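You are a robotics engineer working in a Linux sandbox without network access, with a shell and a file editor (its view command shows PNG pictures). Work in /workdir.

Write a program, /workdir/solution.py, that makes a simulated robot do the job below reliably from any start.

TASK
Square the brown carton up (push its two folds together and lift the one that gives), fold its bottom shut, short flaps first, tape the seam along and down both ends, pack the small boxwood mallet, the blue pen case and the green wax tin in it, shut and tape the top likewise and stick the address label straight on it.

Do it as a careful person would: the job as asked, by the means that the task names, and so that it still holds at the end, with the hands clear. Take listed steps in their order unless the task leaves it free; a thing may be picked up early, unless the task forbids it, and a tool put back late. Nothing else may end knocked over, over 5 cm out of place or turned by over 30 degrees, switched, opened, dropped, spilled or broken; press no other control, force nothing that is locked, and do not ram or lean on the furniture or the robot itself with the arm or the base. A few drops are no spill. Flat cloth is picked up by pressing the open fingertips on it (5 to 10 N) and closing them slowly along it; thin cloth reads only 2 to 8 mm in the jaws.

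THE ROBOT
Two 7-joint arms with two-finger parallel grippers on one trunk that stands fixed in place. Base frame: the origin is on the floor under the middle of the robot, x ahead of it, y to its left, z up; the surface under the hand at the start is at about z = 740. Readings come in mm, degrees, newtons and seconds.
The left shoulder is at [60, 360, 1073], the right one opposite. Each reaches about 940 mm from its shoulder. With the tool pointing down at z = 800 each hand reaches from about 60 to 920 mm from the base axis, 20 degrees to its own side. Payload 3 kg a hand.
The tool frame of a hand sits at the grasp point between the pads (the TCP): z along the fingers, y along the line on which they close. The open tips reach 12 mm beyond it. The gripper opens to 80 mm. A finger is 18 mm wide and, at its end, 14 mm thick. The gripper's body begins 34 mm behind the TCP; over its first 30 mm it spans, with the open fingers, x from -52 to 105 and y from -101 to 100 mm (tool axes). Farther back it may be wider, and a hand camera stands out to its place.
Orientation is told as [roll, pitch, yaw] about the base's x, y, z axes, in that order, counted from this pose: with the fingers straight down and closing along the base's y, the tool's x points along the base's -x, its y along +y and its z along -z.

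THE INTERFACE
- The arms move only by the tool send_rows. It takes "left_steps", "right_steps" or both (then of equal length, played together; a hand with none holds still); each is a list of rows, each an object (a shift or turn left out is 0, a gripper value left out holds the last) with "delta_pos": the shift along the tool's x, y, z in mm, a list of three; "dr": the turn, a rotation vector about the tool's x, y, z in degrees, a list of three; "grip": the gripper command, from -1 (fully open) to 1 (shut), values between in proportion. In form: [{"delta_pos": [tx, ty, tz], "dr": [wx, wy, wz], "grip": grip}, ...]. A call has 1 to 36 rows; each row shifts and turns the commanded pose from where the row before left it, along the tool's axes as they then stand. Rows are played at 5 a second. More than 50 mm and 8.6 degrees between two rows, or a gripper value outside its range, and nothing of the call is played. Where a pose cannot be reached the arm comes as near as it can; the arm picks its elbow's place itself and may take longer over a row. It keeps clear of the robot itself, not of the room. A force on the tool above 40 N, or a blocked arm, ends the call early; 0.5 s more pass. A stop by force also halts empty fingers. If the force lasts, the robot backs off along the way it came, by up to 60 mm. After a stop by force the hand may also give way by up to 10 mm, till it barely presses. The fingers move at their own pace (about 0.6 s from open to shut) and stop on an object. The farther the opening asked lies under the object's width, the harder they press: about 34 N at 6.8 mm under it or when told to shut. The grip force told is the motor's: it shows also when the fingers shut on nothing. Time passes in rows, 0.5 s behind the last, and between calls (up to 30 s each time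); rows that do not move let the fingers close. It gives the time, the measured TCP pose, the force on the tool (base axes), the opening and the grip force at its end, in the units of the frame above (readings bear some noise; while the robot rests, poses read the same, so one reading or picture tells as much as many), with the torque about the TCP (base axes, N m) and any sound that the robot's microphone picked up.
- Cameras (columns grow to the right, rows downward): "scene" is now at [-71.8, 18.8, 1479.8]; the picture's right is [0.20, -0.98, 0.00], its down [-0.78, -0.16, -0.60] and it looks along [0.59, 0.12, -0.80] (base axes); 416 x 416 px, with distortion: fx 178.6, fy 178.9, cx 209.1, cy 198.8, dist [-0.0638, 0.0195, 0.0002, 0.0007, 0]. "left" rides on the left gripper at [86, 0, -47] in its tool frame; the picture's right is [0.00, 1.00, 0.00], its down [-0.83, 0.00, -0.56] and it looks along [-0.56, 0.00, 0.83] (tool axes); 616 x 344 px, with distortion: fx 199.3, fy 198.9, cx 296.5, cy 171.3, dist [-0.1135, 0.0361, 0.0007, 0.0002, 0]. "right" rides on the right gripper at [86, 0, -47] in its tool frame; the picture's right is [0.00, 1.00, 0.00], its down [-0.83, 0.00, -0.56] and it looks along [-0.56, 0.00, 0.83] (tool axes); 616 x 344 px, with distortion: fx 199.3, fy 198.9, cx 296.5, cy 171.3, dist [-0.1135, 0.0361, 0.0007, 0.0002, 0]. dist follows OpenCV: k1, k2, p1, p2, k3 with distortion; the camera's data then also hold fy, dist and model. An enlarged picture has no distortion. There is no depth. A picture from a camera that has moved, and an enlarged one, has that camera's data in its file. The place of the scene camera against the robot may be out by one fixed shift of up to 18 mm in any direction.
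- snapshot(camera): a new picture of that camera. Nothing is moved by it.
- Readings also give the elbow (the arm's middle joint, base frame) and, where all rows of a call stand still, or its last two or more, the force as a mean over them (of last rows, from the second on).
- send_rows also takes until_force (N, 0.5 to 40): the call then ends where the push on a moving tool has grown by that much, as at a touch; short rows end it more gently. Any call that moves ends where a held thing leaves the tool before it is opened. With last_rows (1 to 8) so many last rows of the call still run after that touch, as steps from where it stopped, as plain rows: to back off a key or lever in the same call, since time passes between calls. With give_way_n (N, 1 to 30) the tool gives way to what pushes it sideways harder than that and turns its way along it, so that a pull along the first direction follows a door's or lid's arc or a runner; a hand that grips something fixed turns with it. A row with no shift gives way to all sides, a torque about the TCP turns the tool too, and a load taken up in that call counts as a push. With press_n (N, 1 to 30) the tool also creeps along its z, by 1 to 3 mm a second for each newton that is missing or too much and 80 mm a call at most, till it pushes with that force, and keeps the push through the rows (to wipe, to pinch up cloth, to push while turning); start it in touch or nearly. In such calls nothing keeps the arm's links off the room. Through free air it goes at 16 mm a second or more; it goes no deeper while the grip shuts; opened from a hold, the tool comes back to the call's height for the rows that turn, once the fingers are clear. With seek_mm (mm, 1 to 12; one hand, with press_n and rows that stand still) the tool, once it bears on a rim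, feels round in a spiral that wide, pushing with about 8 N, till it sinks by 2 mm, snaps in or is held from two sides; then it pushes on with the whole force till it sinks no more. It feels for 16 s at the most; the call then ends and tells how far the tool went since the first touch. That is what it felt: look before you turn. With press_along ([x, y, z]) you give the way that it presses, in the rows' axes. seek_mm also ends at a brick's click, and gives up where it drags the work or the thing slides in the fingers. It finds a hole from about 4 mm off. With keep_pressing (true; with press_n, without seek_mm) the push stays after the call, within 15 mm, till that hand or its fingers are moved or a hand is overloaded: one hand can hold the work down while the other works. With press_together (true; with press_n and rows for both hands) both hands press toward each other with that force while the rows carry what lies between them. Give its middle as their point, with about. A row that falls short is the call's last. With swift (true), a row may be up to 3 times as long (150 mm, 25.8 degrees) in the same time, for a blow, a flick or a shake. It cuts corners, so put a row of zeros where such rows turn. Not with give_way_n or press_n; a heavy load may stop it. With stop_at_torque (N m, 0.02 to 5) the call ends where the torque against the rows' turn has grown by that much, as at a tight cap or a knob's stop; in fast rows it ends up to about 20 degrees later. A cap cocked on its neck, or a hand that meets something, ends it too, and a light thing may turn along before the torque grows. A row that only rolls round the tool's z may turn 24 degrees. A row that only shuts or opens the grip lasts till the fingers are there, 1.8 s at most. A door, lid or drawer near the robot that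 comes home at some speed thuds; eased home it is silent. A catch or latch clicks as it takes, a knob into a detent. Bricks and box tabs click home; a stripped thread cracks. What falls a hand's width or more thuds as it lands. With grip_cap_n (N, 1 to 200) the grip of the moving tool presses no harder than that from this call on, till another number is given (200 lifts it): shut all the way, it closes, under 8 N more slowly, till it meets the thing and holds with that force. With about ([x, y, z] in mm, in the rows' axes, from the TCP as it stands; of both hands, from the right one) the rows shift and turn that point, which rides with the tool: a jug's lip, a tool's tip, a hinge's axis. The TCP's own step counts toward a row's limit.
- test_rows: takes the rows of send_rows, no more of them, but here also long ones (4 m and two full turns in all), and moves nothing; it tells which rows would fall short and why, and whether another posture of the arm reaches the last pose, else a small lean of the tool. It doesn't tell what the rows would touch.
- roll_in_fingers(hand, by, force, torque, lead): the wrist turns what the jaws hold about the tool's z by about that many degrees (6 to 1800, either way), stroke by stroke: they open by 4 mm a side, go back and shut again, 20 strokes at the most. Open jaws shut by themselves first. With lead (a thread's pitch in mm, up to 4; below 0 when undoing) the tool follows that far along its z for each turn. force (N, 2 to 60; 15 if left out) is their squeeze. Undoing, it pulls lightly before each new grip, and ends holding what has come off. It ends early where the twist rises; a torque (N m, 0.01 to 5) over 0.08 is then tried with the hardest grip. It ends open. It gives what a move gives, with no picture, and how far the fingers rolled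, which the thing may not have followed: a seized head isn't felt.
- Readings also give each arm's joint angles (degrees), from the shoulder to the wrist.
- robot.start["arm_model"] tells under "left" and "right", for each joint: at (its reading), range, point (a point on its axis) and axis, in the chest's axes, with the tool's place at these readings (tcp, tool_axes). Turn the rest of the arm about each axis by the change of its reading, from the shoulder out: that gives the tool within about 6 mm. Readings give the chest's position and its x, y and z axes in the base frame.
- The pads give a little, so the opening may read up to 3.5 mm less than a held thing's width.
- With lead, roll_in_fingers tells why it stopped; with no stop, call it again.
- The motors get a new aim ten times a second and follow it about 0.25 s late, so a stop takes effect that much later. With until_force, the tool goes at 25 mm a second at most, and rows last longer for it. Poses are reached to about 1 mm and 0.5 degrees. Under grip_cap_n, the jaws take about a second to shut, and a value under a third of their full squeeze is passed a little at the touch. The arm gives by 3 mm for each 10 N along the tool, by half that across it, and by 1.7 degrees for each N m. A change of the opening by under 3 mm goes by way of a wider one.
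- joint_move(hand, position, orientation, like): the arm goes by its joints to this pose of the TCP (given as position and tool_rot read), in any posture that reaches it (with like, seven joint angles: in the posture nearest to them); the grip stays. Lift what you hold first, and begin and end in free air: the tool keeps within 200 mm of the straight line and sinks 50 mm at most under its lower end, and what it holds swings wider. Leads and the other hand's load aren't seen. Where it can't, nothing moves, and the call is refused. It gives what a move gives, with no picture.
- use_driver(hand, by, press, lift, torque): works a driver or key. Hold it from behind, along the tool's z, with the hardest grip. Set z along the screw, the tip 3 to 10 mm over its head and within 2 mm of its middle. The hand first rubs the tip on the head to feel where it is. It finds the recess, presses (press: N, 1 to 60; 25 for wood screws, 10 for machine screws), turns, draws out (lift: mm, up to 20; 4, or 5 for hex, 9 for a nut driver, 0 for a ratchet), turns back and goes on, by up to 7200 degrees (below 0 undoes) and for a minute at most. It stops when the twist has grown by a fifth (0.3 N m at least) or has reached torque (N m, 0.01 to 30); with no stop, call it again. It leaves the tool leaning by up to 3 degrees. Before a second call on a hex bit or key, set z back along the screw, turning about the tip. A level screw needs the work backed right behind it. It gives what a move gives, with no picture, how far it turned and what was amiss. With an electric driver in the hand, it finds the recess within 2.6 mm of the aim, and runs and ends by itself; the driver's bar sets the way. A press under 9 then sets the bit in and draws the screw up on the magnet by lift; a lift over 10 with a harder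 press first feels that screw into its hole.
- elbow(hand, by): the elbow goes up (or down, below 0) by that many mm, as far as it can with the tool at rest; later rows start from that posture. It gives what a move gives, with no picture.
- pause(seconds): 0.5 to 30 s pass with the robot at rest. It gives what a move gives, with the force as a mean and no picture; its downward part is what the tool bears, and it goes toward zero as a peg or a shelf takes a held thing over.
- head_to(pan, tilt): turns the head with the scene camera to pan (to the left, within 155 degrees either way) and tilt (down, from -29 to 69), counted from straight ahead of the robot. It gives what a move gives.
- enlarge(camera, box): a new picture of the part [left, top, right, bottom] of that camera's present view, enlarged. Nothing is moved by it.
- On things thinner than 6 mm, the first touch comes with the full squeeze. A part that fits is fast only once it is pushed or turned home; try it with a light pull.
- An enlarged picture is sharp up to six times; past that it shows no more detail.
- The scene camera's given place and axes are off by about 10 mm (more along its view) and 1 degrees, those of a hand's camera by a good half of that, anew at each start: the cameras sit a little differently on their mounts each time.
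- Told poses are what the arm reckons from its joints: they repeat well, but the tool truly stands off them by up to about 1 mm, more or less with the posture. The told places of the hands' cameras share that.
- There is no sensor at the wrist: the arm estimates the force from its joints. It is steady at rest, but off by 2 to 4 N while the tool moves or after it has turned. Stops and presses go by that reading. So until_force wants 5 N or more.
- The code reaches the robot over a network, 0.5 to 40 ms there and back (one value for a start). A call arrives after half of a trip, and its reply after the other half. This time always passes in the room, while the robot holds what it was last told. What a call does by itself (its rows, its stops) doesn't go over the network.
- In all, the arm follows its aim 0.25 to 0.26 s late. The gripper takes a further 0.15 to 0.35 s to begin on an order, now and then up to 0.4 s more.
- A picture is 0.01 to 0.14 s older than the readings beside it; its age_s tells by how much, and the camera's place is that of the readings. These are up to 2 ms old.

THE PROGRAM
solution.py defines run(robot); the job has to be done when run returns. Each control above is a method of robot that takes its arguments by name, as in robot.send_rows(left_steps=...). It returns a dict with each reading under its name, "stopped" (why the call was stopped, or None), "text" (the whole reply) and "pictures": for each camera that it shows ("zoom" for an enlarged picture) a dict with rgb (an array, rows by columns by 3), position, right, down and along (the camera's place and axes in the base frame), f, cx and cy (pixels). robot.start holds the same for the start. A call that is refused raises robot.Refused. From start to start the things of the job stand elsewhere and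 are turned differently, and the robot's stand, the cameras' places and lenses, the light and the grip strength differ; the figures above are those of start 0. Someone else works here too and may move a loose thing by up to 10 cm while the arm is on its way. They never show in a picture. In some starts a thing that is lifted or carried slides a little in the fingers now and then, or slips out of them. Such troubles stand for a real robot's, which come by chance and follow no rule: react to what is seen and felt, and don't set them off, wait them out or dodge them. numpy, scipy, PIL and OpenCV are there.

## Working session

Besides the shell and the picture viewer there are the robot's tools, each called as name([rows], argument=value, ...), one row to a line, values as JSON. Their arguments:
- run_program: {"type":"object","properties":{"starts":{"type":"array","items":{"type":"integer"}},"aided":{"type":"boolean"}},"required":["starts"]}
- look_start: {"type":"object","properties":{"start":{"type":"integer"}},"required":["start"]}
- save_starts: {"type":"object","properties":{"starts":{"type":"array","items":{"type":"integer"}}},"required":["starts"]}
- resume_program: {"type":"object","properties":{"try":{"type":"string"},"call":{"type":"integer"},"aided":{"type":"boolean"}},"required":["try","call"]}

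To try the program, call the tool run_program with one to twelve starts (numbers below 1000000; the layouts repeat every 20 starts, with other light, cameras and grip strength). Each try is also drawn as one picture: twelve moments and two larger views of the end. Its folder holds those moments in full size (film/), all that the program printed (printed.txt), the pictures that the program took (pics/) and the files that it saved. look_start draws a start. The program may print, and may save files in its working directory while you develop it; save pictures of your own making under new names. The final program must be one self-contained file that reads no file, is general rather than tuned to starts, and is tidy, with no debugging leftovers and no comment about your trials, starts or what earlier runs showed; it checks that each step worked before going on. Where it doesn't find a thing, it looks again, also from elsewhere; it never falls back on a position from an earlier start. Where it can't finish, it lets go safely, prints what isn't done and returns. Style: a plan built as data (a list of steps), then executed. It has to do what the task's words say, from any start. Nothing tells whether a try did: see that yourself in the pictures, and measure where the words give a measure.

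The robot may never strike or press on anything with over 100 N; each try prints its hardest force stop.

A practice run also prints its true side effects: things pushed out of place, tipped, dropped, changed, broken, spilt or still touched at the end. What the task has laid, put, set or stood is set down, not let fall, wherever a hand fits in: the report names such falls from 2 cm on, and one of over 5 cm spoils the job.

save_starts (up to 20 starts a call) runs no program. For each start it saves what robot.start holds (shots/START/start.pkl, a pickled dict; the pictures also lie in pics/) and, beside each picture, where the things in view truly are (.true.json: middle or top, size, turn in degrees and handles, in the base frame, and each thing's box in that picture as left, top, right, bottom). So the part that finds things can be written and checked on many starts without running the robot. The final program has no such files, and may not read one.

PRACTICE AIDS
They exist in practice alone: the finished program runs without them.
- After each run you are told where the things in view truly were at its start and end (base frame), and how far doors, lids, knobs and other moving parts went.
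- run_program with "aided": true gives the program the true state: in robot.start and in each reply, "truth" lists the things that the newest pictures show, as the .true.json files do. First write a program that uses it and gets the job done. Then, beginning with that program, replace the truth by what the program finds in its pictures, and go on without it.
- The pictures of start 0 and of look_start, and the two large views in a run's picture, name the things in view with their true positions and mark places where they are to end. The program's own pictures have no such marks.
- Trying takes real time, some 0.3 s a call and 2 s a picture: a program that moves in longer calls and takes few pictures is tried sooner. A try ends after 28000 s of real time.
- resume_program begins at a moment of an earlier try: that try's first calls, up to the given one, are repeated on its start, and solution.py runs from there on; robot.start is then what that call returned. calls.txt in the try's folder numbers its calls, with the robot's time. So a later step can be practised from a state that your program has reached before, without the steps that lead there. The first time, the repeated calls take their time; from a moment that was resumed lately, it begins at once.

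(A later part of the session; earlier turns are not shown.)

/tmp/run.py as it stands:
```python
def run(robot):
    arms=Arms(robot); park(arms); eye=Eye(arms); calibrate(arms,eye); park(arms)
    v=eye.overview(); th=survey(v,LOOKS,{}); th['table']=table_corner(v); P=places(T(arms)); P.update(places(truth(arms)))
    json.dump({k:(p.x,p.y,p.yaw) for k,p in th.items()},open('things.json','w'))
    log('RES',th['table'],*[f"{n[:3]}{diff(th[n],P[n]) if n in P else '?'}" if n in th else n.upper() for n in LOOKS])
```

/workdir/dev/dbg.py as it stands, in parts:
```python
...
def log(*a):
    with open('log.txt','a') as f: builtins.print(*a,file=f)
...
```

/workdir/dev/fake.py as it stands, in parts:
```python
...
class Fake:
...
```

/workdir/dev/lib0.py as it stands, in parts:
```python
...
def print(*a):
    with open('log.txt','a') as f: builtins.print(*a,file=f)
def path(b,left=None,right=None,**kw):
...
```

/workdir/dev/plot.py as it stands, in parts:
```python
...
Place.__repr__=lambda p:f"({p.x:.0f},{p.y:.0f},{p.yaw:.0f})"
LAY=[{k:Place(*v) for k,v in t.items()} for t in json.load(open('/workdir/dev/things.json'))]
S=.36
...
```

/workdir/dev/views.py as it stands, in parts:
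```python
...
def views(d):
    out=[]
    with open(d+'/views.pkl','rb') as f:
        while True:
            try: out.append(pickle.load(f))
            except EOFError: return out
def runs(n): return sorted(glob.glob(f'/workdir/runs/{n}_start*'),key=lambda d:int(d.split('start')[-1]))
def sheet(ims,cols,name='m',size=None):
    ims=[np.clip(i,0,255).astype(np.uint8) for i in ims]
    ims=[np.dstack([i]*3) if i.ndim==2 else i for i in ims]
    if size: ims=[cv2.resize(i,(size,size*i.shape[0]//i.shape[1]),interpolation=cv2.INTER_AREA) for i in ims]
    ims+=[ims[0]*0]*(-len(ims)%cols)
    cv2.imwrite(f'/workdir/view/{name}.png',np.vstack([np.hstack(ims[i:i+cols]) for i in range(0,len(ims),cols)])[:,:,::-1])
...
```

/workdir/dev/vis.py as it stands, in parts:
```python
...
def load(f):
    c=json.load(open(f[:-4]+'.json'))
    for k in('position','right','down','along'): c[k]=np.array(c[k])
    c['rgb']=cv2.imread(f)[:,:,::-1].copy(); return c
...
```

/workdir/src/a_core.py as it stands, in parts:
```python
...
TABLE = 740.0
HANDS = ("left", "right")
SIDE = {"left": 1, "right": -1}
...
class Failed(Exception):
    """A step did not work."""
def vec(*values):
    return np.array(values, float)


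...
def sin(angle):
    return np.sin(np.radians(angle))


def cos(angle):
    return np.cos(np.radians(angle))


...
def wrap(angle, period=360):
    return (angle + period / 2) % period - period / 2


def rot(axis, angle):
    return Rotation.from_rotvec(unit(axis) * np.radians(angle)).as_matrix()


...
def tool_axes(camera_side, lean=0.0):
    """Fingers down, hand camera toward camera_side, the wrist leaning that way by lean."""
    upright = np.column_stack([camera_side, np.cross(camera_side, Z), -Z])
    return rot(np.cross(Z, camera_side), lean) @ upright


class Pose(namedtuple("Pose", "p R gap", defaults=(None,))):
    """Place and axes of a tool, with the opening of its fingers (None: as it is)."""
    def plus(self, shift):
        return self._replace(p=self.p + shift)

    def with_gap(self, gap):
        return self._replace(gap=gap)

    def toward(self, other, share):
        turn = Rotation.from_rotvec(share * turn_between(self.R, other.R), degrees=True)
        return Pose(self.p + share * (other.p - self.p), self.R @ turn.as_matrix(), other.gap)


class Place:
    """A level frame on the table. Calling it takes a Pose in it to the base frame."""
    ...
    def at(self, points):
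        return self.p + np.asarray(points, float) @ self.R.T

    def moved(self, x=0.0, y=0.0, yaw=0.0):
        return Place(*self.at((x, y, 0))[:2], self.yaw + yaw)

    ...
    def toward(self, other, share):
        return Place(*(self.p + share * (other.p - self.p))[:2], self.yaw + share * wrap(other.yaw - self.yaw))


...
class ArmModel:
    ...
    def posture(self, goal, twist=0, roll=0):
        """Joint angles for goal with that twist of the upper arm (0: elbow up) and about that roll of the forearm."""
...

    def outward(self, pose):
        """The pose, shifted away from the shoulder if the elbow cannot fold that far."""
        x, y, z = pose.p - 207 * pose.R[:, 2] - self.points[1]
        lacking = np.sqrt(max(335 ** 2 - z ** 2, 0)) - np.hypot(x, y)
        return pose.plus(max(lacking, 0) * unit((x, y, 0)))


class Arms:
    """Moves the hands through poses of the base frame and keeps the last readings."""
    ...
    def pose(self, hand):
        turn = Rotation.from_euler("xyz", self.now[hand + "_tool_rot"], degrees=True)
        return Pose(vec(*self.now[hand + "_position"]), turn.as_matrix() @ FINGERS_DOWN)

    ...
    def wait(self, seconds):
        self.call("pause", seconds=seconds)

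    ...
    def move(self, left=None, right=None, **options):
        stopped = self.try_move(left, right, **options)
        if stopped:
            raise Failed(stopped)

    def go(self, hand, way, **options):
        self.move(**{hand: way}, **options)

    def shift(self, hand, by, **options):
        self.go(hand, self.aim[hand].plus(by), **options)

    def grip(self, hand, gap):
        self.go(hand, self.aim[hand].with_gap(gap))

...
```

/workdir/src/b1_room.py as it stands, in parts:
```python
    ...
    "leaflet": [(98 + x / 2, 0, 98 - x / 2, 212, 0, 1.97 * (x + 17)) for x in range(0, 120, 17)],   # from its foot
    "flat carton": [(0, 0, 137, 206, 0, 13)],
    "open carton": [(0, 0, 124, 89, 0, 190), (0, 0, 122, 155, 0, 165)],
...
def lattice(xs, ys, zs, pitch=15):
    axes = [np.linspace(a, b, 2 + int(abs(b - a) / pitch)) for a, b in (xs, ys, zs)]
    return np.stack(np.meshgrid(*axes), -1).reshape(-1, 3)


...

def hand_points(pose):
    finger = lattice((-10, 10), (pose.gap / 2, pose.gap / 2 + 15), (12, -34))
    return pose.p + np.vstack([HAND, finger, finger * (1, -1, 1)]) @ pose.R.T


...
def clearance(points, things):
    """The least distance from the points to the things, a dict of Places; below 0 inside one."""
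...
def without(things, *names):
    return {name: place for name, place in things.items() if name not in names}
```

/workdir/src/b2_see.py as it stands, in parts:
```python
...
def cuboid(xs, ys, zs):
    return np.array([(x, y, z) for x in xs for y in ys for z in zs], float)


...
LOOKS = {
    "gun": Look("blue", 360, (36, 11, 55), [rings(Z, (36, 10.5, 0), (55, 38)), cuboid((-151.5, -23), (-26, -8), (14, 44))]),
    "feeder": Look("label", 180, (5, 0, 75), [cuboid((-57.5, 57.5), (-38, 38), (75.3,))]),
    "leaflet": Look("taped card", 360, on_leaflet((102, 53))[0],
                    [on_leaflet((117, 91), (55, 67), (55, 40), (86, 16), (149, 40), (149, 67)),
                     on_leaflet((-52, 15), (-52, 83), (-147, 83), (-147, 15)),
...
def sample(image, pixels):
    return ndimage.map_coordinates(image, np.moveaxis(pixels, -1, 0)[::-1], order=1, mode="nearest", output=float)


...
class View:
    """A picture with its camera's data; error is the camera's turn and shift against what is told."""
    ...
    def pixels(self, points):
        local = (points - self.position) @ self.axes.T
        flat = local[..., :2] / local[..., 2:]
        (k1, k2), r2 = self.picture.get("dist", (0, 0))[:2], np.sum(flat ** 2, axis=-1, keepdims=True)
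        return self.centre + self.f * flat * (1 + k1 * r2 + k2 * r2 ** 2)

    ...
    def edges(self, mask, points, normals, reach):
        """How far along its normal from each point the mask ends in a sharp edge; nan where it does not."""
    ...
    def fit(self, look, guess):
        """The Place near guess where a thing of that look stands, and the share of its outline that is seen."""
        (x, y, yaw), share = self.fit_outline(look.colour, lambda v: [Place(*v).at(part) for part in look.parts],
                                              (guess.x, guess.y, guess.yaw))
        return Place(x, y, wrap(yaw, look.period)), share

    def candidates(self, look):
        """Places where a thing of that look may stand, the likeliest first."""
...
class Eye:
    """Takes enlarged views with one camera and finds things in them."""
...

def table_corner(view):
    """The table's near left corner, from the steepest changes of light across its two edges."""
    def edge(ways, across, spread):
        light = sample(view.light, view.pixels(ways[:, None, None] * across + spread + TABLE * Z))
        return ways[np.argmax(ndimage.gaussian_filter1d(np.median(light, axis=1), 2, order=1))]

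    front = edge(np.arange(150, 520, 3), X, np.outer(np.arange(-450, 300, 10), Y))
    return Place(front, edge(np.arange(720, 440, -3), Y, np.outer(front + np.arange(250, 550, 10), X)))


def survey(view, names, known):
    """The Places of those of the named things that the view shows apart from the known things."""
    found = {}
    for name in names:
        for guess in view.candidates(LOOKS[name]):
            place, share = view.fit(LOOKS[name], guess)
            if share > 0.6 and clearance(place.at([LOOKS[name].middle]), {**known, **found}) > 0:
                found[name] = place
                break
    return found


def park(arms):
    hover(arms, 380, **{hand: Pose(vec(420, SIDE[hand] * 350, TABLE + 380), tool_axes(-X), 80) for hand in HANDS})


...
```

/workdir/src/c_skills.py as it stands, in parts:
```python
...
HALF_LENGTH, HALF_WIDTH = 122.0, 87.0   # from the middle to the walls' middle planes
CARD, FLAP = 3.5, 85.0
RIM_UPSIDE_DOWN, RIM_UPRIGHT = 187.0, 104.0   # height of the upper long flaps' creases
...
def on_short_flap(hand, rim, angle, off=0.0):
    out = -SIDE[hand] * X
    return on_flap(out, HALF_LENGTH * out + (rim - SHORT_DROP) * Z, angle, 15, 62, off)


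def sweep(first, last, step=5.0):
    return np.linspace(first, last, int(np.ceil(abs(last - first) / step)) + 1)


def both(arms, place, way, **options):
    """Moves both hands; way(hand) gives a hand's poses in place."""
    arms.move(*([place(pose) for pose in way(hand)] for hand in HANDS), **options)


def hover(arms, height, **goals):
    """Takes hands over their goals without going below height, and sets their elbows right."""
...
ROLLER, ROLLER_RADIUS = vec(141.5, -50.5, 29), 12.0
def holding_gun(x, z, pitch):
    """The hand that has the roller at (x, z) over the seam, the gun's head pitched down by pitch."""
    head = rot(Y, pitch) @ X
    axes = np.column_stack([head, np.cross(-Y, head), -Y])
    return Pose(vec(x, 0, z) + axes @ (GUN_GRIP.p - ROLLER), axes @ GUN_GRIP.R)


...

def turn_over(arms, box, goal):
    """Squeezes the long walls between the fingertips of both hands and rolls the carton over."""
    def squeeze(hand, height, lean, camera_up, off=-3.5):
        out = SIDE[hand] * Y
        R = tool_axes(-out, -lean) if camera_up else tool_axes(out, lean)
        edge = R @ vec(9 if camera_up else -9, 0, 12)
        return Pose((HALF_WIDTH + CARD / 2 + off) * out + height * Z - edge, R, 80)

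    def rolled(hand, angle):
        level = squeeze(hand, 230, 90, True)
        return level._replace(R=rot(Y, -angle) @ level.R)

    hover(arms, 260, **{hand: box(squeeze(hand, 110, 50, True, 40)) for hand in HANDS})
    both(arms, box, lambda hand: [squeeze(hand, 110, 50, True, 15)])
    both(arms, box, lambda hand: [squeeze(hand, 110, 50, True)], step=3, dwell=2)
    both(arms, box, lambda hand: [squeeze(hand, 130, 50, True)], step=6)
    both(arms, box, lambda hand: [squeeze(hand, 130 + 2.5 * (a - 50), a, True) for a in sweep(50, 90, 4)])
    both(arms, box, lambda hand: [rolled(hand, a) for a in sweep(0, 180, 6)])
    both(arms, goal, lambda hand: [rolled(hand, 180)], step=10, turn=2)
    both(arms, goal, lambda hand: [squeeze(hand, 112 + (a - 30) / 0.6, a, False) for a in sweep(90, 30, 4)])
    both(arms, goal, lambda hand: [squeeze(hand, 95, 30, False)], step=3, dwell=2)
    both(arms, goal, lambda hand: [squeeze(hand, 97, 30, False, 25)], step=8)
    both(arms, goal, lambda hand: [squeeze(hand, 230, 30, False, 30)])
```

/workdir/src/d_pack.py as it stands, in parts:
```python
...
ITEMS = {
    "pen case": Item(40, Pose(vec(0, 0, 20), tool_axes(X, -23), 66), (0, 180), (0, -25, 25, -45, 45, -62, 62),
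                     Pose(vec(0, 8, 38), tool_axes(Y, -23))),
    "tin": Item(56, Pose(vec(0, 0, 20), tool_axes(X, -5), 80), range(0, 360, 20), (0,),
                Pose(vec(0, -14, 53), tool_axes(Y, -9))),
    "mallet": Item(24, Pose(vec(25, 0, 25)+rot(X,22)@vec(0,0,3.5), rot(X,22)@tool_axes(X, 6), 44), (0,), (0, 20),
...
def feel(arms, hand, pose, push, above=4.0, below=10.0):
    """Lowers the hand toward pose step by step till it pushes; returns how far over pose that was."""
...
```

View /workdir/view/a.png

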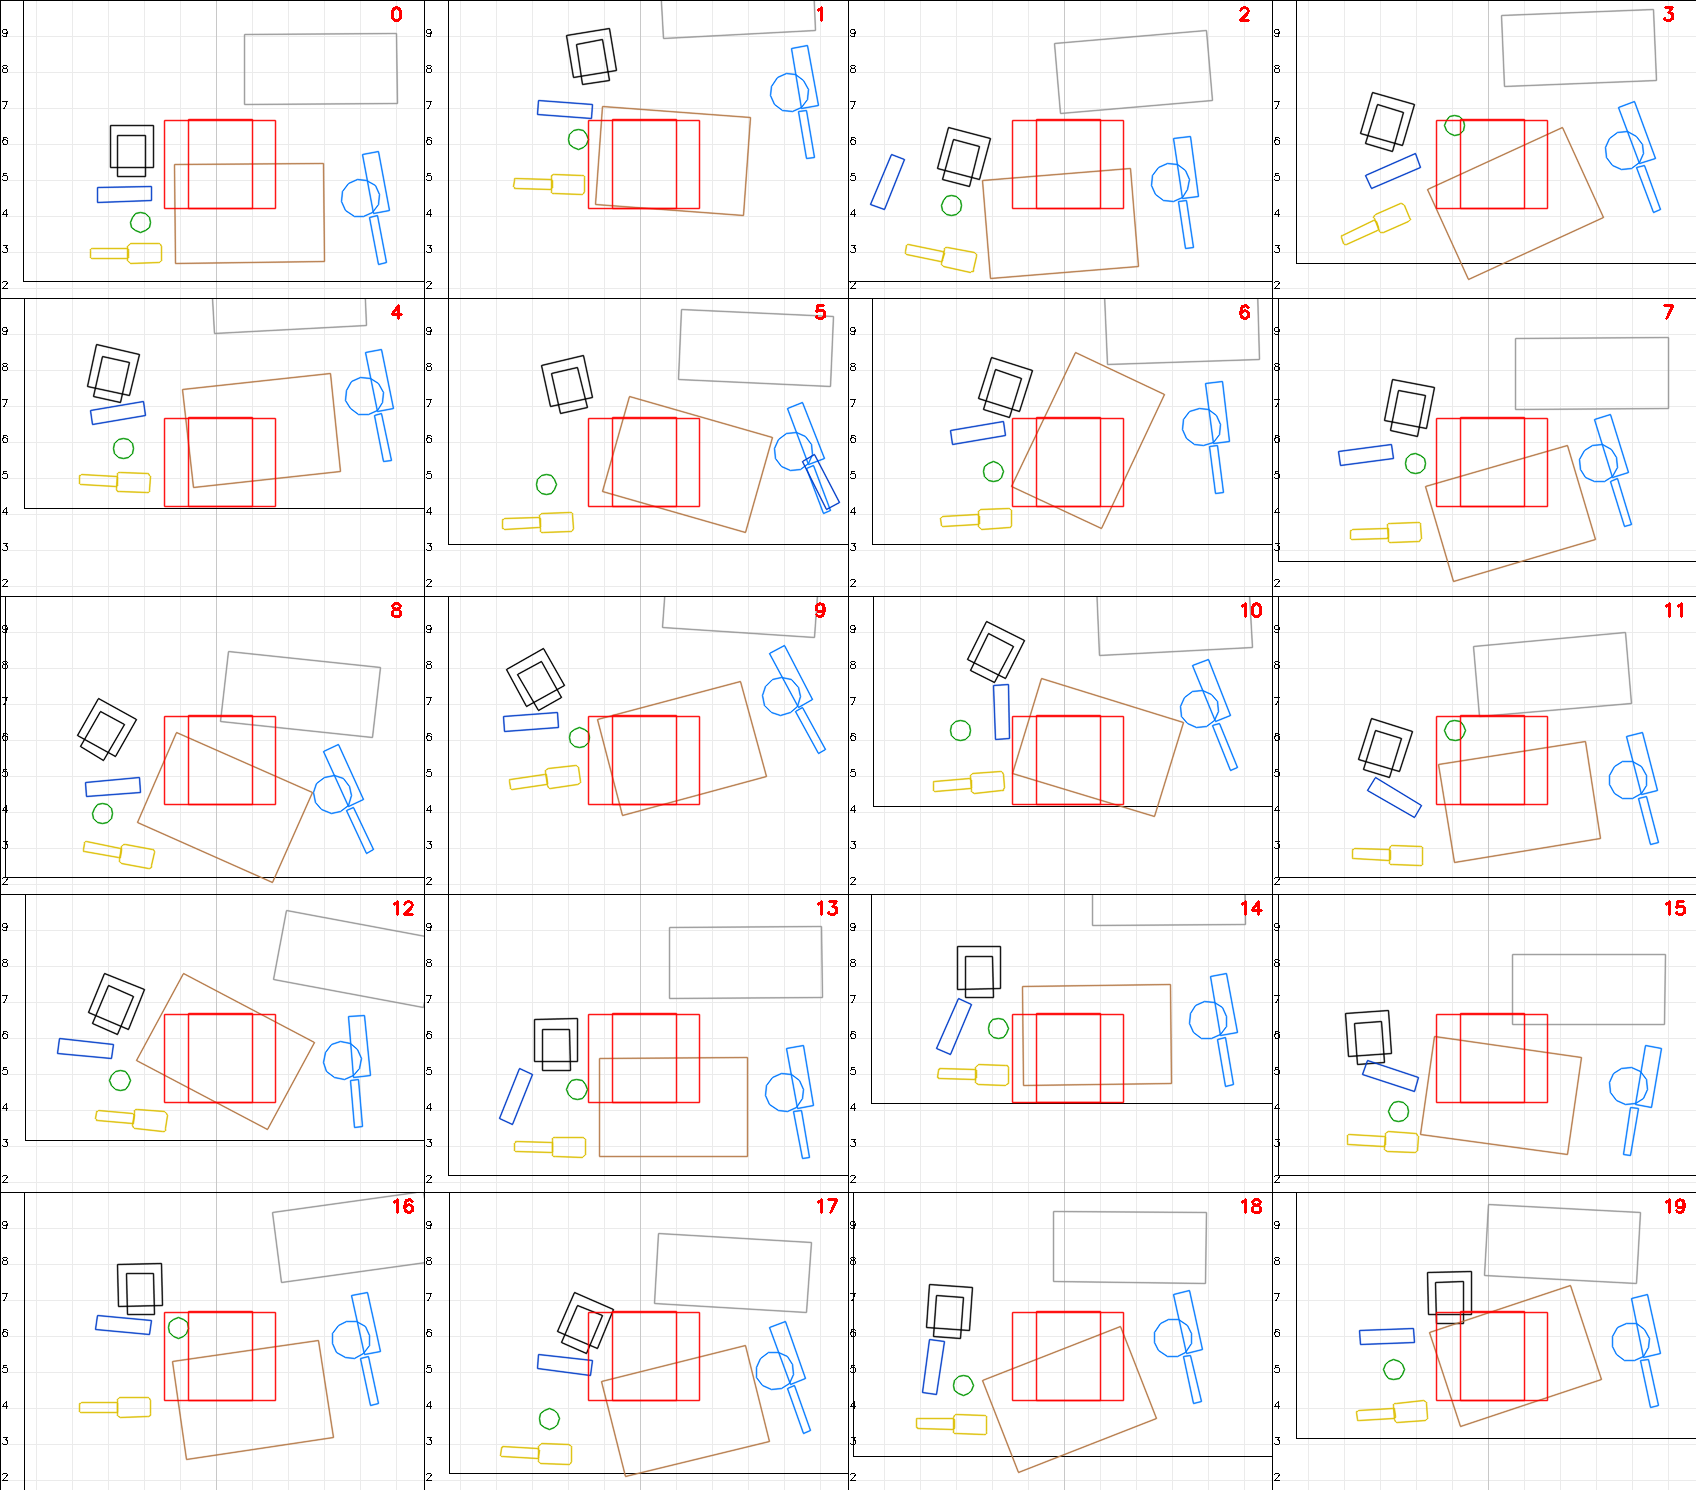

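```bash
cd /workdir && cat >> dev/views.py <<'E'
def table_colour(d):
    import json
    f=sorted(glob.glob(d+'/pics/*_scene.png'))
    f=[x for x in f if not x.endswith('000_scene.png')][0]
    c=json.load(open(f[:-4]+'.json')); c['rgb']=cv2.imread(f)[:,:,::-1].copy()
    return Eye(type('A',(),{'call':lambda s,*a,**k:{'pictures':{'scene':c}}})()).table_colour
def view_of(d,i=-1): x=views(d)[i]; return View(x['picture'],x['error'],table_colour(d))
E
cat > /tmp/t5.py <<'E'
import sys; sys.path.insert(0,'/workdir/dev')
from views import *
D=runs('052')+runs('053'); ims=[]
for i in (1,5,9,16):
    v=view_of(D[i]); ims.append(v.picture['rgb'])
    ways=np.arange(150,520,12)
    light=sample(v.light,v.pixels(ways[:,None,None]*X+np.outer(np.arange(-450,300,10),Y)+TABLE*Z))
    print(np.median(light,axis=1))
v=view_of(D[5]); print([(g,v.fit(LOOKS['pen case'],g)) for g in v.candidates(LOOKS['pen case'])])
sheet(ims,4)
E
python3 /tmp/t5.py
```

```text
[-1.07 -0.9  -0.43 -0.45 -0.55 -0.59 -0.59 -0.62 -0.64 -0.65 -0.69 -0.73 -0.81 -0.89 -0.96 -0.97 -0.95 -0.94 -0.94 -0.91 -0.91 -0.79 -0.75 -0.07 -0.31 -0.31 -0.31 -0.32 -0.34 -0.34 -0.34]
[-1.1  -1.   -0.57 -0.54 -0.54 -0.56 -0.55 -0.57 -0.61 -0.66 -0.73 -0.81 -0.82 -0.75 -0.39  0.16  0.14  0.14  0.12  0.09  0.07  0.06  0.03 -0.04 -0.02 -0.23 -0.27 -0.29 -0.3  -0.3  -0.3 ]
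[-0.89 -0.62 -0.22 -0.19 -0.18 -0.24 -0.31 -0.3  -0.33 -0.35 -0.36 -0.38 -0.44 -0.49 -0.6  -0.63 -0.62 -0.6  -0.6  -0.6  -0.6  -0.5  -0.42  0.23  0.22  0.22  0.17  0.06 -0.14 -0.16 -0.15]
[-1.22 -1.02 -0.66 -0.64 -0.63 -0.65 -0.68 -0.74 -0.82 -0.81 -0.72 -0.75 -0.75 -0.67 -0.39 -0.35 -0.35 -0.37 -0.36 -0.36 -0.37 -0.37 -0.36 -0.38 -0.38 -0.38 -0.38 -0.37 -0.38 -0.38 -0.39]
[((479,-508,-170), ((490,-501,27), np.float64(0.6842105263157895))), ((613,200,-140), ((615,201,43), np.float64(1.0))), ((614,-452,-90), ((604,-490,74), np.float64(0.42857142857142855)))]
```

View /workdir/view/m.png

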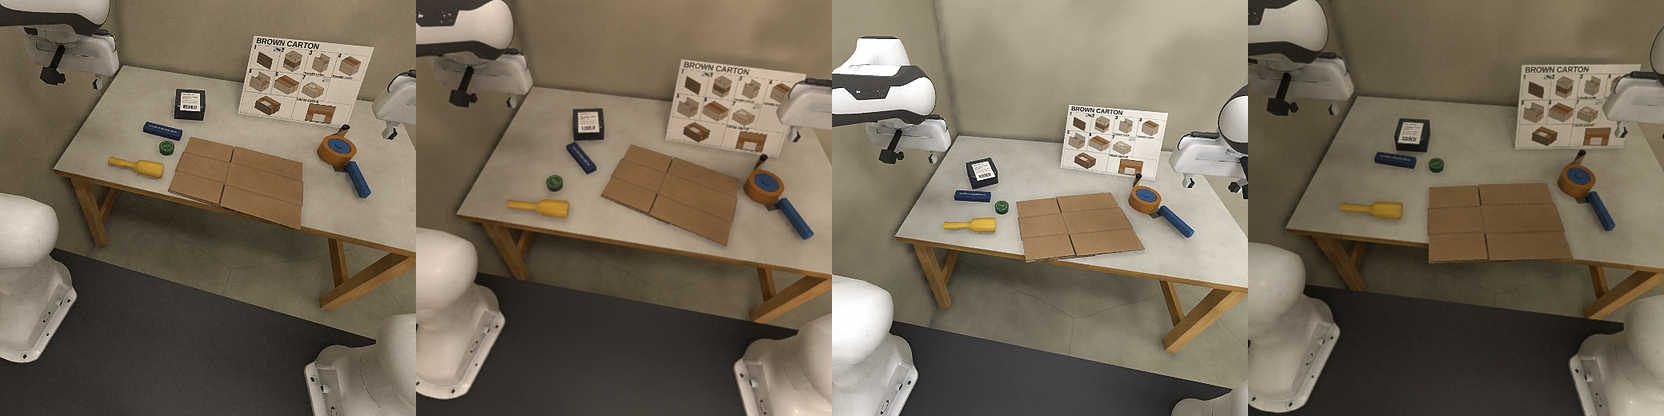

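```bash
cd /workdir && python3 - <<'E'
s=open('src/b2_see.py').read()
old=s[s.index("def table_corner"):s.index("def park")]
new='''def table_corner(view):
    """The table's near left corner, from the steepest rises of light across its two edges."""
    def edge(ways, across, spread):
        light = np.exp(2 * sample(view.light, view.pixels(ways[:, None, None] * across + spread + TABLE * Z)))
        return ways[np.argmax(ndimage.gaussian_filter1d(np.percentile(light, 75, axis=1), 2, order=1))]

    front = edge(np.arange(150, 520, 3), X, np.outer(np.arange(-450, 450, 10), Y))
    return Place(front, edge(np.arange(720, 440, -3), Y, np.outer(front + np.arange(250, 550, 10), X)))


def survey(view, names, known):
    """The Places of those of the named things that the view shows apart from the known things."""
    found = {}
    for name in names:
        look = LOOKS[name]
        fits = [(place, share) for place, share in (view.fit(look, guess) for guess in view.candidates(look)[:4])
                if share > 0.6 and clearance(place.at([look.middle]), {**known, **found}) > 10]
        if fits:
            found[name] = max(fits, key=lambda fit: fit[1])[0]
    return found


'''
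s=s.replace(old,new); open('src/b2_see.py','w').write(s)
E
dev/mk /tmp/run.py
cat > /tmp/t6.py <<'E'
import sys,json; sys.path.insert(0,'/workdir/dev')
from views import *
D=runs('052')+runs('053'); L=[]; old=json.load(open('dev/things.json'))
for i,d in enumerate(D):
    v=view_of(d); th=survey(v,LOOKS,{}); th['table']=table_corner(v); L.append({k:(p.x,p.y,p.yaw) for k,p in th.items()})
    print(i,th['table'],[(k,th.get(k)) for k in LOOKS if k not in th or np.abs(np.subtract(L[-1][k],old[i][k])).max()>2],end='; ')
json.dump(L,open('dev/things.json','w'))
E
time python3 /tmp/t6.py; head -12 runs/014_start0/log.txt | cut -c1-200; grep -n "" runs/024_start0*/log.txt | cut -c1-200 | tail -32
```

```text
0 (219,534,0) []; 1 (420,534,0) []; 2 (219,630,0) []; 3 (270,534,0) []; 4 (420,531,0) []; 5 (321,531,0) [('pen case', (615,201,43))]; 6 (318,531,0) []; 7 (270,582,0) []; 8 (219,585,0) []; 9 (420,537,0) []; 10 (420,531,0) []; 11 (219,582,0) []; 12 (318,531,0) []; 13 (219,531,0) []; 14 (420,537,0) []; 15 (219,579,0) []; 16 (321,531,0) []; 17 (219,531,0) []; 18 (270,582,0) []; 19 (318,531,0) []; touch t7 l[409,132,753] F[2,-1,-3] g60 r[410,-297,753] F[-1,-1,-1] g60 C[411,2,742] y-90 t0 lw:2.0 in row 11 (right hand): the force on the tool changed by as much as
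mv t10 l[489,131,752] F[2,-1,-3] g60 r[489,-298,753] F[0,1,0] g60 C[491,1,742] y-90 t0 lw:2.0 in row 4 (right hand): the force on the tool passed its limit at 40
sq t11 l[489,132,752] F[2,20,-2] g60 r[490,-296,753] F[-2,-23,2] g60 C[491,3,742] y-90 t0 lw:2.0 
6 t13 l[490,132,752] F[2,18,-2] g60 r[490,-296,765] F[-1,-19,0] g60 C[492,3,742] y-90 t0 lw:6.0 
20 t15 l[490,134,752] F[1,8,0] g60 r[490,-288,804] F[-1,-10,0] g60 C[492,3,744] y-90 t1 lw:16.7 
68 t18 l[491,137,757] F[1,14,6] g60 r[490,-217,900] F[1,-10,2] g60 C[493,-2,744] y-90 t1 lw:59.7 
98 t21 l[490,133,754] F[0,6,1] g60 r[490,-164,912] F[-1,-8,2] g60 C[492,-55,742] y-90 t0 lw:98.8 
 t23 l[491,133,754] F[2,5,0] g60 r[490,-164,912] F[-1,-6,2] g60 C[492,-55,742] y-90 t0 lw:98.7 
 t43 l[491,133,754] F[2,5,0] g60 r[490,-164,912] F[-1,-6,2] g60 C[492,-55,742] y-90 t0 lw:98.6 
       q l[20,28,6,138,-6,13,-59] e[266,275,1312] r[45,3,-21,142,1,35,-66] e[145,-315,1385]
 t46 l[490,132,753] F[2,-1,-3] g60 r[490,-258,860] F[0,1,2] g60 C[491,-29,742] y-90 t0 lw:55.6 
 t47 l[489,143,812] F[3,-2,-3] g60 r[490,-307,870] F[0,1,1] g60 C[491,-29,742] y-90 t0 lw:41.4 
1: C[492.0, 3.0, 744.0] y-90.0 t1 bb:0.0 bw:163.3 fb:0.3 lb:0.0 lt:0.0 lw:16.7 rb:0.1 rt:-0.0 rw:16.7 
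2:50 t18 l[490,135,753] F[1,1,-5] g60 r[490,-238,878] F[0,-4,1] g60 C[492,3,743] y-90 t0 lw:49.9 rw:49.9 
3:71 t20 l[490,150,784] F[3,2,-4] g60 r[490,-185,908] F[-2,-3,1] g60 C[492,6,742] y-90 t0 lw:69.8 rw:69.8 
4:90 t23 l[488,177,788] F[-4,-7,1] g59 r[490,-130,888] F[0,-4,5] g60 C[490,-3,742] y-90 t0 lw:92.3 rw:92.3 
5:94 t24 l[488,185,788] F[-4,-7,0] g59 r[490,-122,882] F[-1,-8,10] g60 C[490,-3,742] y-90 t0 lw:96.1 rw:96.1 
6: t28 l[489,358,996] F[3,-2,-3] g60 r[490,-119,880] F[0,-1,3] g60 C[489,2,742] y-90 t0 lw:95.8 rw:95.8 
7:100 t29 l[489,358,996] F[2,-2,-3] g60 r[490,-104,879] F[2,1,3] g60 C[489,2,742] y-90 t0 lw:102.4 rw:102.4 
8:110 t32 l[489,358,996] F[3,-2,-4] g60 r[490,-77,877] F[0,-1,1] g60 C[490,4,742] y-90 t0 lw:112.8 rw:112.8 
9:120 t34 l[489,358,996] F[2,0,-2] g60 r[489,-49,874] F[0,-2,1] g60 C[489,9,742] y-90 t0 lw:120.9 rw:120.9 
10:130 t36 l[489,358,996] F[4,-3,-3] g60 r[489,-31,857] F[1,-2,2] g60 C[489,11,742] y-90 t0 lt:3.1 lw:131.0 rw:131.0 
11:135 t38 l[489,358,996] F[4,-1,-2] g60 r[490,-25,850] F[-1,-8,10] g60 C[488,11,742] y-91 t0 bt:-3.6 lt:7.0 lw:135.0 rw:135.0 
12:136 t39 l[489,358,996] F[3,-1,-2] g60 r[491,-25,850] F[-1,-11,14] g60 C[488,12,742] y-91 t0 bt:-3.8 lt:7.2 lw:135.0 rw:135.0 
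13:137 t40 l[489,358,996] F[3,-1,-2] g60 r[491,-25,849] F[-1,-13,18] g60 C[488,13,742] y-91 t0 bt:-4.0 lt:7.4 lw:135.0 rw:135.0 
14: t61 l[489,358,996] F[2,-1,-2] g60 r[491,-24,849] F[-1,-11,18] g60 C[488,14,742] y-91 t0 bt:-4.0 lt:7.5 lw:135.0 rw:135.0 
15:      F [-1.2, -11.1, 17.7] T [-0.13, -0.01, -0.08] gap 59.8 []
16: t64 l[489,358,996] F[2,-2,-2] g60 r[490,-125,885] F[-2,1,1] g60 C[487,14,742] y-91 t0 bt:-1.1 lw:94.1 rw:94.1 
17: t68 l[479,299,1050] F[3,-1,-4] g60 r[400,-250,1000] F[0,0,0] g60 C[487,14,742] y-91 t0 lt:1.3 lw:94.1 rw:94.1 
18: C[487.0, 14.0, 742.0] y-91.0 t0 bb:0.0 bw:85.9 lb:-0.0 lt:1.3 lw:94.1 rb:0.1 rt:0.0 rw:94.1 
19: t70 l[479,299,1050] F[2,-2,-2] g60 r[338,27,950] F[-1,0,0] g80 C[487,14,742] y-91 t0 bt:-1.1 lt:1.3 lw:94.1 rw:94.1 
20:       q l[5,-20,3,143,1,57,-83] e[28,358,1398] r[28,-4,34,147,-75,38,35] e[79,-298,1393]
21:hook t72 l[479,299,1050] F[2,-2,-3] g60 r[385,26,929] F[-1,2,-2] g80 C[487,14,742] y-91 t0 bt:-1.1 lt:1.3 lw:94.1 rw:94.1 
22:       q l[5,-20,3,143,1,57,-83] e[28,358,1398] r[25,4,31,143,-84,38,38] e[124,-283,1384]
23: t76 l[479,299,1050] F[2,-1,-3] g60 r[566,27,1054] F[-1,0,-2] g13 C[519,21,840] y-95 t47 bb:-1.4 bt:-1.1 lt:1.3 lw:91.4 rw:91.4 
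24:pinch t77 l[479,299,1050] F[2,-2,-2] g60 r[562,27,1050] F[0,0,0] g3 C[527,20,839] y-92 t45 bt:-1.1 lt:1.3 lw:89.0 rw:89.0 
25: t81 l[479,299,1050] F[2,-2,-1] g60 r[595,27,1013] F[0,1,0] g3 C[424,23,882] y-90 t88 bb:-1.3 bt:-1.0 lt:1.3 lw:87.2 rw:87.2 
26:       q l[5,-20,3,143,1,57,-83] e[28,358,1398] r[12,25,28,96,-13,62,-46] e[246,-281,1330]
27: t85 l[479,299,1050] F[2,-2,-3] g60 r[499,-145,1013] F[1,1,1] g3 C[498,27,882] y-180 t88 bb:-1.4 bt:-1.0 lt:1.3 lw:86.6 rw:86.6 
28: t86 l[479,299,1050] F[2,-1,-4] g60 r[500,-145,1008] F[-2,0,8] g3 C[499,28,882] y-180 t90 bt:-1.0 lt:1.3 lw:86.9 rw:86.9 
29:       q l[5,-20,3,143,1,57,-83] e[28,358,1398] r[7,-6,19,135,2,50,24] e[102,-328,1395]
30: C[499.0, 28.0, 882.0] y-180.0 t90 bb:0.2 bt:-1.0 bw:93.1 fb:0.5 lb:-0.0 lt:1.3 lw:86.9 rb:0.1 rt:0.0 rw:86.9 
31:{'back bottom flap': [492.0, -145.0, 932.0], 'left bottom flap': [618.0, -58.0, 923.0], 'right bottom flap': [374.0, -58.0, 934.0], 'front bottom flap': [501.0, 28.0, 932.0]}
real	0m27.675s
user	0m23.886s
sys	0m0.273s
```

```bash
cd /workdir && git init -q 2>/dev/null; printf 'runs\nshots\nview\npics\nstart0\n__pycache__\n' > .gitignore; git add -A >/dev/null 2>&1; git -c user.name=me -c user.email=me@x commit -qm wip; mv src/c_skills.py src/c1_skills.py
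cat > src/c2_square.py <<'E'


# ---------------------------------------------------------------- squaring the carton up

# The flat carton's Place: its middle, x away from the bottom flaps. The right fold is the one that gives.
LEFT_FOLD, LONG_WALL, SHORT_WALL, TUBE = 205.0, 240.0, 170.0, 272.0
CARRY_ANGLE, OVERBEND = 38.0, 135.0


def tube_corners(angle):
    """The corners of the lying carton with its short walls raised by angle."""
    lower = cuboid((-TUBE / 2, TUBE / 2), (LEFT_FOLD + 2, LEFT_FOLD - LONG_WALL - 2), (0,))
    return np.vstack([lower, lower + vec(0, -SHORT_WALL * cos(angle), SHORT_WALL * sin(angle) + CARD)])


def at_left_fold(angle, off=0.0):
    """The left hand backs off as the wall comes up, to keep its body clear of it."""
    up = np.interp(angle, [56, 72], [0, 32])
    back = max(0, *(43 - (height + up) * cos(angle) / sin(angle) for height in (56, 94)))
    beside = np.interp(angle, [4, 12, 30, 45, 60], [0, 6, 9, 10, 14])
    return Pose(vec(0, LEFT_FOLD + beside + back + off, 13.5 + np.interp(angle, [12, 30], [0, 2]) + up), tool_axes(Y), 60)


def at_right_fold(angle, off=0.0):
    """The right fingers lift their fold, which then nests between them and the palm to be pushed over."""
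    fold = vec(0, LEFT_FOLD - LONG_WALL - SHORT_WALL * cos(angle), 2 + SHORT_WALL * sin(angle))
    tilt = rot(X, -np.interp(angle, [92, 117], [0, 25]))
    normal = rot(X, 90 - max(angle, 90)) @ -Y
    beside = np.interp(angle, [4, 12, 30], [-8.5, -3, 2]) + off - min(normal @ tilt @ vec(0, 9, z) for z in (-12, 34))
    palm = min((tilt @ vec(0, y, z))[2] for y, z in ((10, 34), (20, 35), (52, 44)))
    z = np.interp(angle, [8, 20, 80, 92, 108, 115], [39.5, 38.7, 38.7, -0.7, -0.7, 1.7]) + (off if angle > 80 else 0) - palm
    y = (beside - normal[2] * z) / normal[1] + np.interp(angle, [97, 135], [0, 10])
    return Pose(fold + vec(0, y, z), tilt @ tool_axes(-Y), 60)


def at_fold(hand, angle, off=0.0):
    return (at_left_fold if hand == "left" else at_right_fold)(angle, off)


def slide_flat(arms, way):
    """Presses the fingertips of both hands on the flat carton and leads it through the Places of way."""
    def on(hand, flat, height):
        return Pose(flat.at((0, 10 + 105 * SIDE[hand], 12 + height)), tool_axes(SIDE[hand] * Y), 4)

    hover(arms, 160, **{hand: on(hand, way[0], 0) for hand in HANDS})
    arms.move(*(on(hand, way[0], 40) for hand in HANDS))
    heights = {hand: 9 + feel(arms, hand, on(hand, way[0], 9), 5) for hand in HANDS[::-1]}
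    log('  heights',heights)
    arms.move(*([on(hand, flat, heights[hand]) for flat in way] for hand in HANDS), step=10)
    arms.move(*(on(hand, way[-1], 100) for hand in HANDS))


def open_flat(arms, flat, lying):
    """Pushes the folds together, lifts the right one and carries the half-open carton to lying."""
    hover(arms, 110, **{hand: flat(at_fold(hand, 2.2, 17)) for hand in HANDS})
    both(arms, flat, lambda hand: [at_fold(hand, 2.2, 17).plus(20 * Z)], step=25)
    both(arms, flat, lambda hand: [at_fold(hand, 2.2, 17)], step=7, dwell=1)
    both(arms, flat, lambda hand: [at_fold(hand, 2.2)], step=2, dwell=1)
    both(arms, flat, lambda hand: [at_fold(hand, a) for a in (2.5, 3, 3.5, 4, 5, 6, 7, 8, 10, 12, *sweep(14, CARRY_ANGLE, 3))])
    arms.move(*([flat.toward(lying, share)(at_fold(hand, CARRY_ANGLE)) for share in sweep(0, 1, 0.2)] for hand in HANDS), step=8)


def overbend(arms, lying, angle):
    """Raises the walls from angle to well past square, so that they spring back to square."""
    both(arms, lying, lambda hand: [at_fold(hand, a) for a in (*sweep(angle, 77, 3), *sweep(80, 94, 1))], dwell=2)
    arms.go("left", [lying(at_left_fold(94, off)).plus(up * Z) for off, up in ((6, 0), (10, 60), (60, 160), (160, 220))])
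    arms.go("right", [lying(at_right_fold(a)) for a in sweep(96, OVERBEND, 1.5)], dwell=2)
    arms.wait(22)
    arms.go("right", [lying(at_right_fold(a, np.interp(a, [100, 135], [7, 0]))) for a in sweep(133, 94, 3)])
    arms.go("right", [lying(at_right_fold(94, 7).plus(vec(0, y, z))) for y, z in ((-20, 5), (-40, 10), (-50, 80))], step=15)


def stood_up(lying):
    return lying.moved(21, LEFT_FOLD - LONG_WALL / 2, 90)


def stand_up(arms, lying, angle, way):
    """Hooks the upper bottom flap, tips the carton on its far end and carries it through the Places of way."""
    height = SHORT_WALL * sin(angle) + 2

    def at(tip, under=0.0, gap=None):
        R = rot(Y, max(tip, 45) - 90) @ tool_axes(-Y)
        flap = vec(TUBE / 2, LEFT_FOLD - LONG_WALL / 2 - SHORT_WALL * cos(angle), 0) + rot(Y, tip) @ vec(10 - TUBE, 0, height)
        drawn_back = vec(np.interp(tip, [45, 90], [0, -202]), 0, np.interp(tip, [45, 55], [0, 10]))
        return lying(Pose(flap + drawn_back - under * R[:, 1], R, gap))

    before = at(0, 40, 80).plus(vec(-30, 0, -15))
    hover(arms, 260, right=before.plus(-20 * X))
    arms.go("right", before.plus(vec(-20, 0, 20)))
    arms.go("right", [before, before.plus(25 * X)], step=12)
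    arms.go("right", [at(a, np.interp(a, [10, 45], [40, 6]), np.interp(a, [10, 45], [80, 12])) for a in sweep(0, 45, 3)])
    arms.go("right", at(45, 0, 0), dwell=3)
    arms.go("right", [at(a) for a in sweep(48, 90, 3)])
    arms.go("right", [box(Pose(vec(0, -SHORT_WALL / 2, TUBE), tool_axes(-X))) for box in way], step=12, turn=5)
    arms.shift("right", -7 * Z, step=3)
    arms.grip("right", 30)
    arms.shift("right", 60 * Z)
E
cat > src/f_room.py <<'E'


# ---------------------------------------------------------------- choosing where to work

def hands_at(*poses):
    return np.vstack([hand_points(pose) for pose in poses])


def crowding(points, things):
    """The cost of having the points among the things; items can be moved away, the rest cannot."""
    in_the_way = sum(clearance(points, {name: things[name]}) < 8 for name in ITEMS if name in things)
    return 70 * in_the_way + max(0, 22 - clearance(points, without(things, *ITEMS))) ** 2


def cheapest(options, cost, points, things):
    """The option with the least sum of its own cost and the crowding of its points."""
    best, least = None, np.inf
    for option in sorted(options, key=cost):
        if cost(option) >= least:
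            break
        total = cost(option) + crowding(points(option), things)
        if total < least:
            best, least = option, total
    if best is None or clearance(points(best), without(things, *ITEMS)) < -5:
        raise Failed("there is no room for the carton")
    return best


def apart(a, b):
    return np.linalg.norm(a.p - b.p) + 2 * abs(wrap(a.yaw - b.yaw))


def along(way, points):
    return np.vstack([place.at(points) for place in way])


def best_way(points, start, goal, things):
    """Places from start to goal for a thing with those points, by a detour where that keeps it clear."""
    def way(by):
        return [start.toward(by, share) for share in sweep(0, 0.8, 0.2)] + [by.toward(goal, share) for share in sweep(0, 1, 0.2)]

    middle = start.toward(goal, 0.5)
    detours = [Place(middle.x + x, middle.y + y, start.toward(goal, share).yaw)
               for x in range(-60, 61, 20) for y in range(-60, 61, 20) for share in (0, 0.5, 1)]
    return way(cheapest(detours, lambda by: apart(by, middle) / 2, lambda by: along(way(by)[1:], points), things))


Spots = namedtuple("Spots", "flat lying work needed")


def choose_spots(arms, things):
    """Where the carton is to be opened, squared and packed, and the points that this work needs free."""
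    start, edge, things = things["flat carton"], things["table"].x, without(things, "flat carton")
    rim, wall = RIM_UPRIGHT, HALF_LENGTH + 2 * ROLLER_RADIUS

    packing = np.vstack([STANDING, lattice((-122, 122), (-175, 175), (88, 88), 20), lattice((-190, 190), (-30, 30), (40, 40), 20),
                         hands_at(on_short_flap("right", rim, 0, 18), holding_gun(wall, rim - 45, 80).with_gap(22),
                                  *(squeezing(hand, 97, 30, False, 25) for hand in HANDS))])
    near_wall = holding_gun(-wall, rim - 47, 41)
    spots = [Place(x, y) for x in range(470, 640, 10) for y in range(-140, 110, 10) if x > edge + 145]
    work = cheapest([spot for spot in spots if arms.model["right"].span(spot(near_wall)) > 280],
                    lambda spot: apart(spot, Place(550, -10)), lambda spot: spot.at(packing), things)

    squaring = np.vstack([lattice((-137, 137), (-40, LEFT_FOLD + 15), (5, 5), 20),
                          vec(0, LEFT_FOLD + 10, 0) + lattice((-137, 137), (0, 0), (0, 170)) @ rot(X, OVERBEND - 90),
                          vec(TUBE / 2, 0, 0) + lattice((0, 0), (-40, LEFT_FOLD + 20), (0, 175)) @ rot(Y, -45),
                          hands_at(*(at_left_fold(angle) for angle in (40, 56, 64, 72)), at_left_fold(94, 8))])
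    lying = cheapest([Place(x, y) for x in range(380, 640, 10) for y in range(-280, 20, 10) if x > edge + 120],
                     lambda spot: apart(spot, Place(490, work.y - 95)) / 2, lambda spot: spot.at(squaring), things)

    opening = np.vstack([FLAT, hands_at(*(at_fold(hand, 2.2, 17) for hand in HANDS))])
    spots = [lying.moved(x, y, yaw) for x in range(-120, 121, 20) for y in range(-30, 171, 10) for yaw in range(-20, 21, 10)]
    flat = cheapest([spot for spot in spots if spot.x > max(edge + 120, 390)], lambda spot: apart(spot, lying) / 2,
                    lambda spot: spot.at(opening), things)

    needed = [work.at(packing), lying.at(squaring), flat.at(opening), along(best_way(FLAT, start, flat, things)[1:], FLAT),
              along(best_way(STANDING, stood_up(lying), work, things), STANDING)]
    choose_spots.parts=needed
    return Spots(flat, lying, work, np.vstack(needed))
E
python3 - <<'E'
import re
s=open('src/c1_skills.py').read()
old=s[s.index("def turn_over"):]
new='''def squeezing(hand, height, lean, camera_up, off=-5.0):
    """The edges of both fingertips on a long wall."""
    out = SIDE[hand] * Y
    R = tool_axes(-out, -lean) if camera_up else tool_axes(out, lean)
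    edge = R @ vec(9 if camera_up else -9, 0, 12)
    return Pose((HALF_WIDTH + CARD / 2 + off) * out + height * Z - edge, R, 80)


def turn_over(arms, box, goal):
    """Squeezes the long walls between the fingertips of both hands and rolls the carton over."""
    def rolled(hand, angle):
        level = squeezing(hand, 230, 90, True)
        return level._replace(R=rot(Y, -angle) @ level.R)

    hover(arms, 260, **{hand: box(squeezing(hand, 110, 50, True, 40)) for hand in HANDS})
    both(arms, box, lambda hand: [squeezing(hand, 110, 50, True, 15)])
    both(arms, box, lambda hand: [squeezing(hand, 110, 50, True)], step=3, dwell=2)
    both(arms, box, lambda hand: [squeezing(hand, 130, 50, True)], step=6)
    both(arms, box, lambda hand: [squeezing(hand, 130 + 2.5 * (a - 50), a, True) for a in sweep(50, 90, 4)])
    both(arms, box, lambda hand: [rolled(hand, a) for a in sweep(0, 180, 6)])
    both(arms, goal, lambda hand: [rolled(hand, 180)], step=10, turn=2)
    both(arms, goal, lambda hand: [squeezing(hand, 112 + (a - 30) / 0.6, a, False) for a in sweep(90, 30, 4)])
    both(arms, goal, lambda hand: [squeezing(hand, 95, 30, False)], step=3, dwell=2)
    both(arms, goal, lambda hand: [squeezing(hand, 97, 30, False, 25)], step=8)
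    both(arms, goal, lambda hand: [squeezing(hand, 230, 30, False, 30)])
'''
s=s.replace(old,new); open('src/c1_skills.py','w').write(s)
s=open('src/a_core.py').read()
s=s.replace('''    def outward(self, pose):''','''    def span(self, pose):
        """The level distance from the shoulder to the wrist."""
        return np.linalg.norm((pose.p - 207 * pose.R[:, 2] - self.points[1])[:2])

    def outward(self, pose):''')
open('src/a_core.py','w').write(s)
s=open('src/b1_room.py').read()
s=s.replace('''    "flat carton": [''','''    "table": [(0, 515, 2000, 500, 0, 2000)],                        # from its near left corner: the wall beside it
    "flat carton": [''')
s=s.replace('''def hand_points''','''FLAT = lattice((-137, 137), (-206, 206), (5, 5), 20)[::2]
STANDING = lattice((-124, 124), (-89, 89), (5, 5), 20)[::2]


def hand_points''').replace("40)])\n\n\nFLAT","40)])\nFLAT")
open('src/b1_room.py','w').write(s)
E
dev/mk /tmp/run.py; grep -n "turn_over" runs/037_start0*/log.txt | cut -c1-170
python3 - <<'E'
import sys; sys.path.insert(0,'/workdir/dev')
from plot import *
from fake import Fake
arms=Arms(Fake())
for rim in (187,104):
  for pitch in (41,60,76):
    p=holding_gun(-146,rim-47,pitch); w=p.p-207*p.R[:,2]; print(rim,pitch,w.round(),[arms.model['right'].posture(W(p)).round()[[3,4,5]] for W in (Place(545,-10),Place(500,30),Place(560,-80))])
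E
```

```text
39:44 turn_over t271 l[548,109,851] F[-4,1,5] g80 r[545,-130,850] F[2,1,4] g80 
40:45 turn_over t273 l[548,93,851] F[-5,6,5] g80 r[546,-114,851] F[1,-4,3] g80 C[549,76,877]y179t90 
41:46 turn_over t274 l[548,93,870] F[-4,8,3] g80 r[546,-114,870] F[2,-5,3] g80 C[549,77,896]y179t90 
42:47 turn_over t277 l[550,91,961] F[-4,8,4] g80 r[546,-111,960] F[3,-7,3] g80 C[550,76,996]y179t90 
43:48 turn_over t284 l[549,91,961] F[5,5,0] g80 r[546,-111,960] F[1,-6,-1] g80 C[549,77,924]y-1t90 
44:49 turn_over t284 l[545,91,961] F[4,6,-1] g80 r[546,-111,961] F[0,-5,-1] g80 C[545,76,924]y0t90 
45:50 turn_over t288 l[545,92,860] F[4,3,-1] g80 r[545,-112,858] F[0,-2,0] g80 C[547,75,792]y0t87 bt:5 ft:9 
46:51 turn_over t290 l[545,91,849] F[-3,5,16] g80 r[546,-112,849] F[-5,-5,20] g80 C[547,76,792]y0t90 bt:7 ft:7 
47:52 turn_over t292 l[544,118,843] F[2,-3,-2] g80 r[545,-138,843] F[1,2,0] g80 bt:1 ft:1 
48:53 turn_over t293 l[545,123,976] F[3,-2,-1] g80 r[546,-144,976] F[1,1,-1] g80 
187 41 [-235. -206.  262.] [array([167., 114.,  87.]), array([168., 126.,  82.]), array([169.,  99.,  93.])]
187 60 [-191. -206.  285.] [array([161., 113.,  87.]), array([163., 123.,  82.]), array([163., 101.,  94.])]
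187 76 [-149. -206.  291.] [array([154., 113.,  88.]), array([157., 122.,  83.]), array([156., 102.,  94.])]
104 41 [-235. -206.  179.] [array([162., 112.,  93.]), array([164., 124.,  92.]), array([164.,  97.,  96.])]
104 60 [-191. -206.  202.] [array([157., 112.,  93.]), array([160., 122.,  91.]), array([159.,  99.,  97.])]
104 76 [-149. -206.  208.] [array([152., 112.,  93.]), array([155., 121.,  91.]), array([153., 100.,  97.])]bash: git: command not found
```

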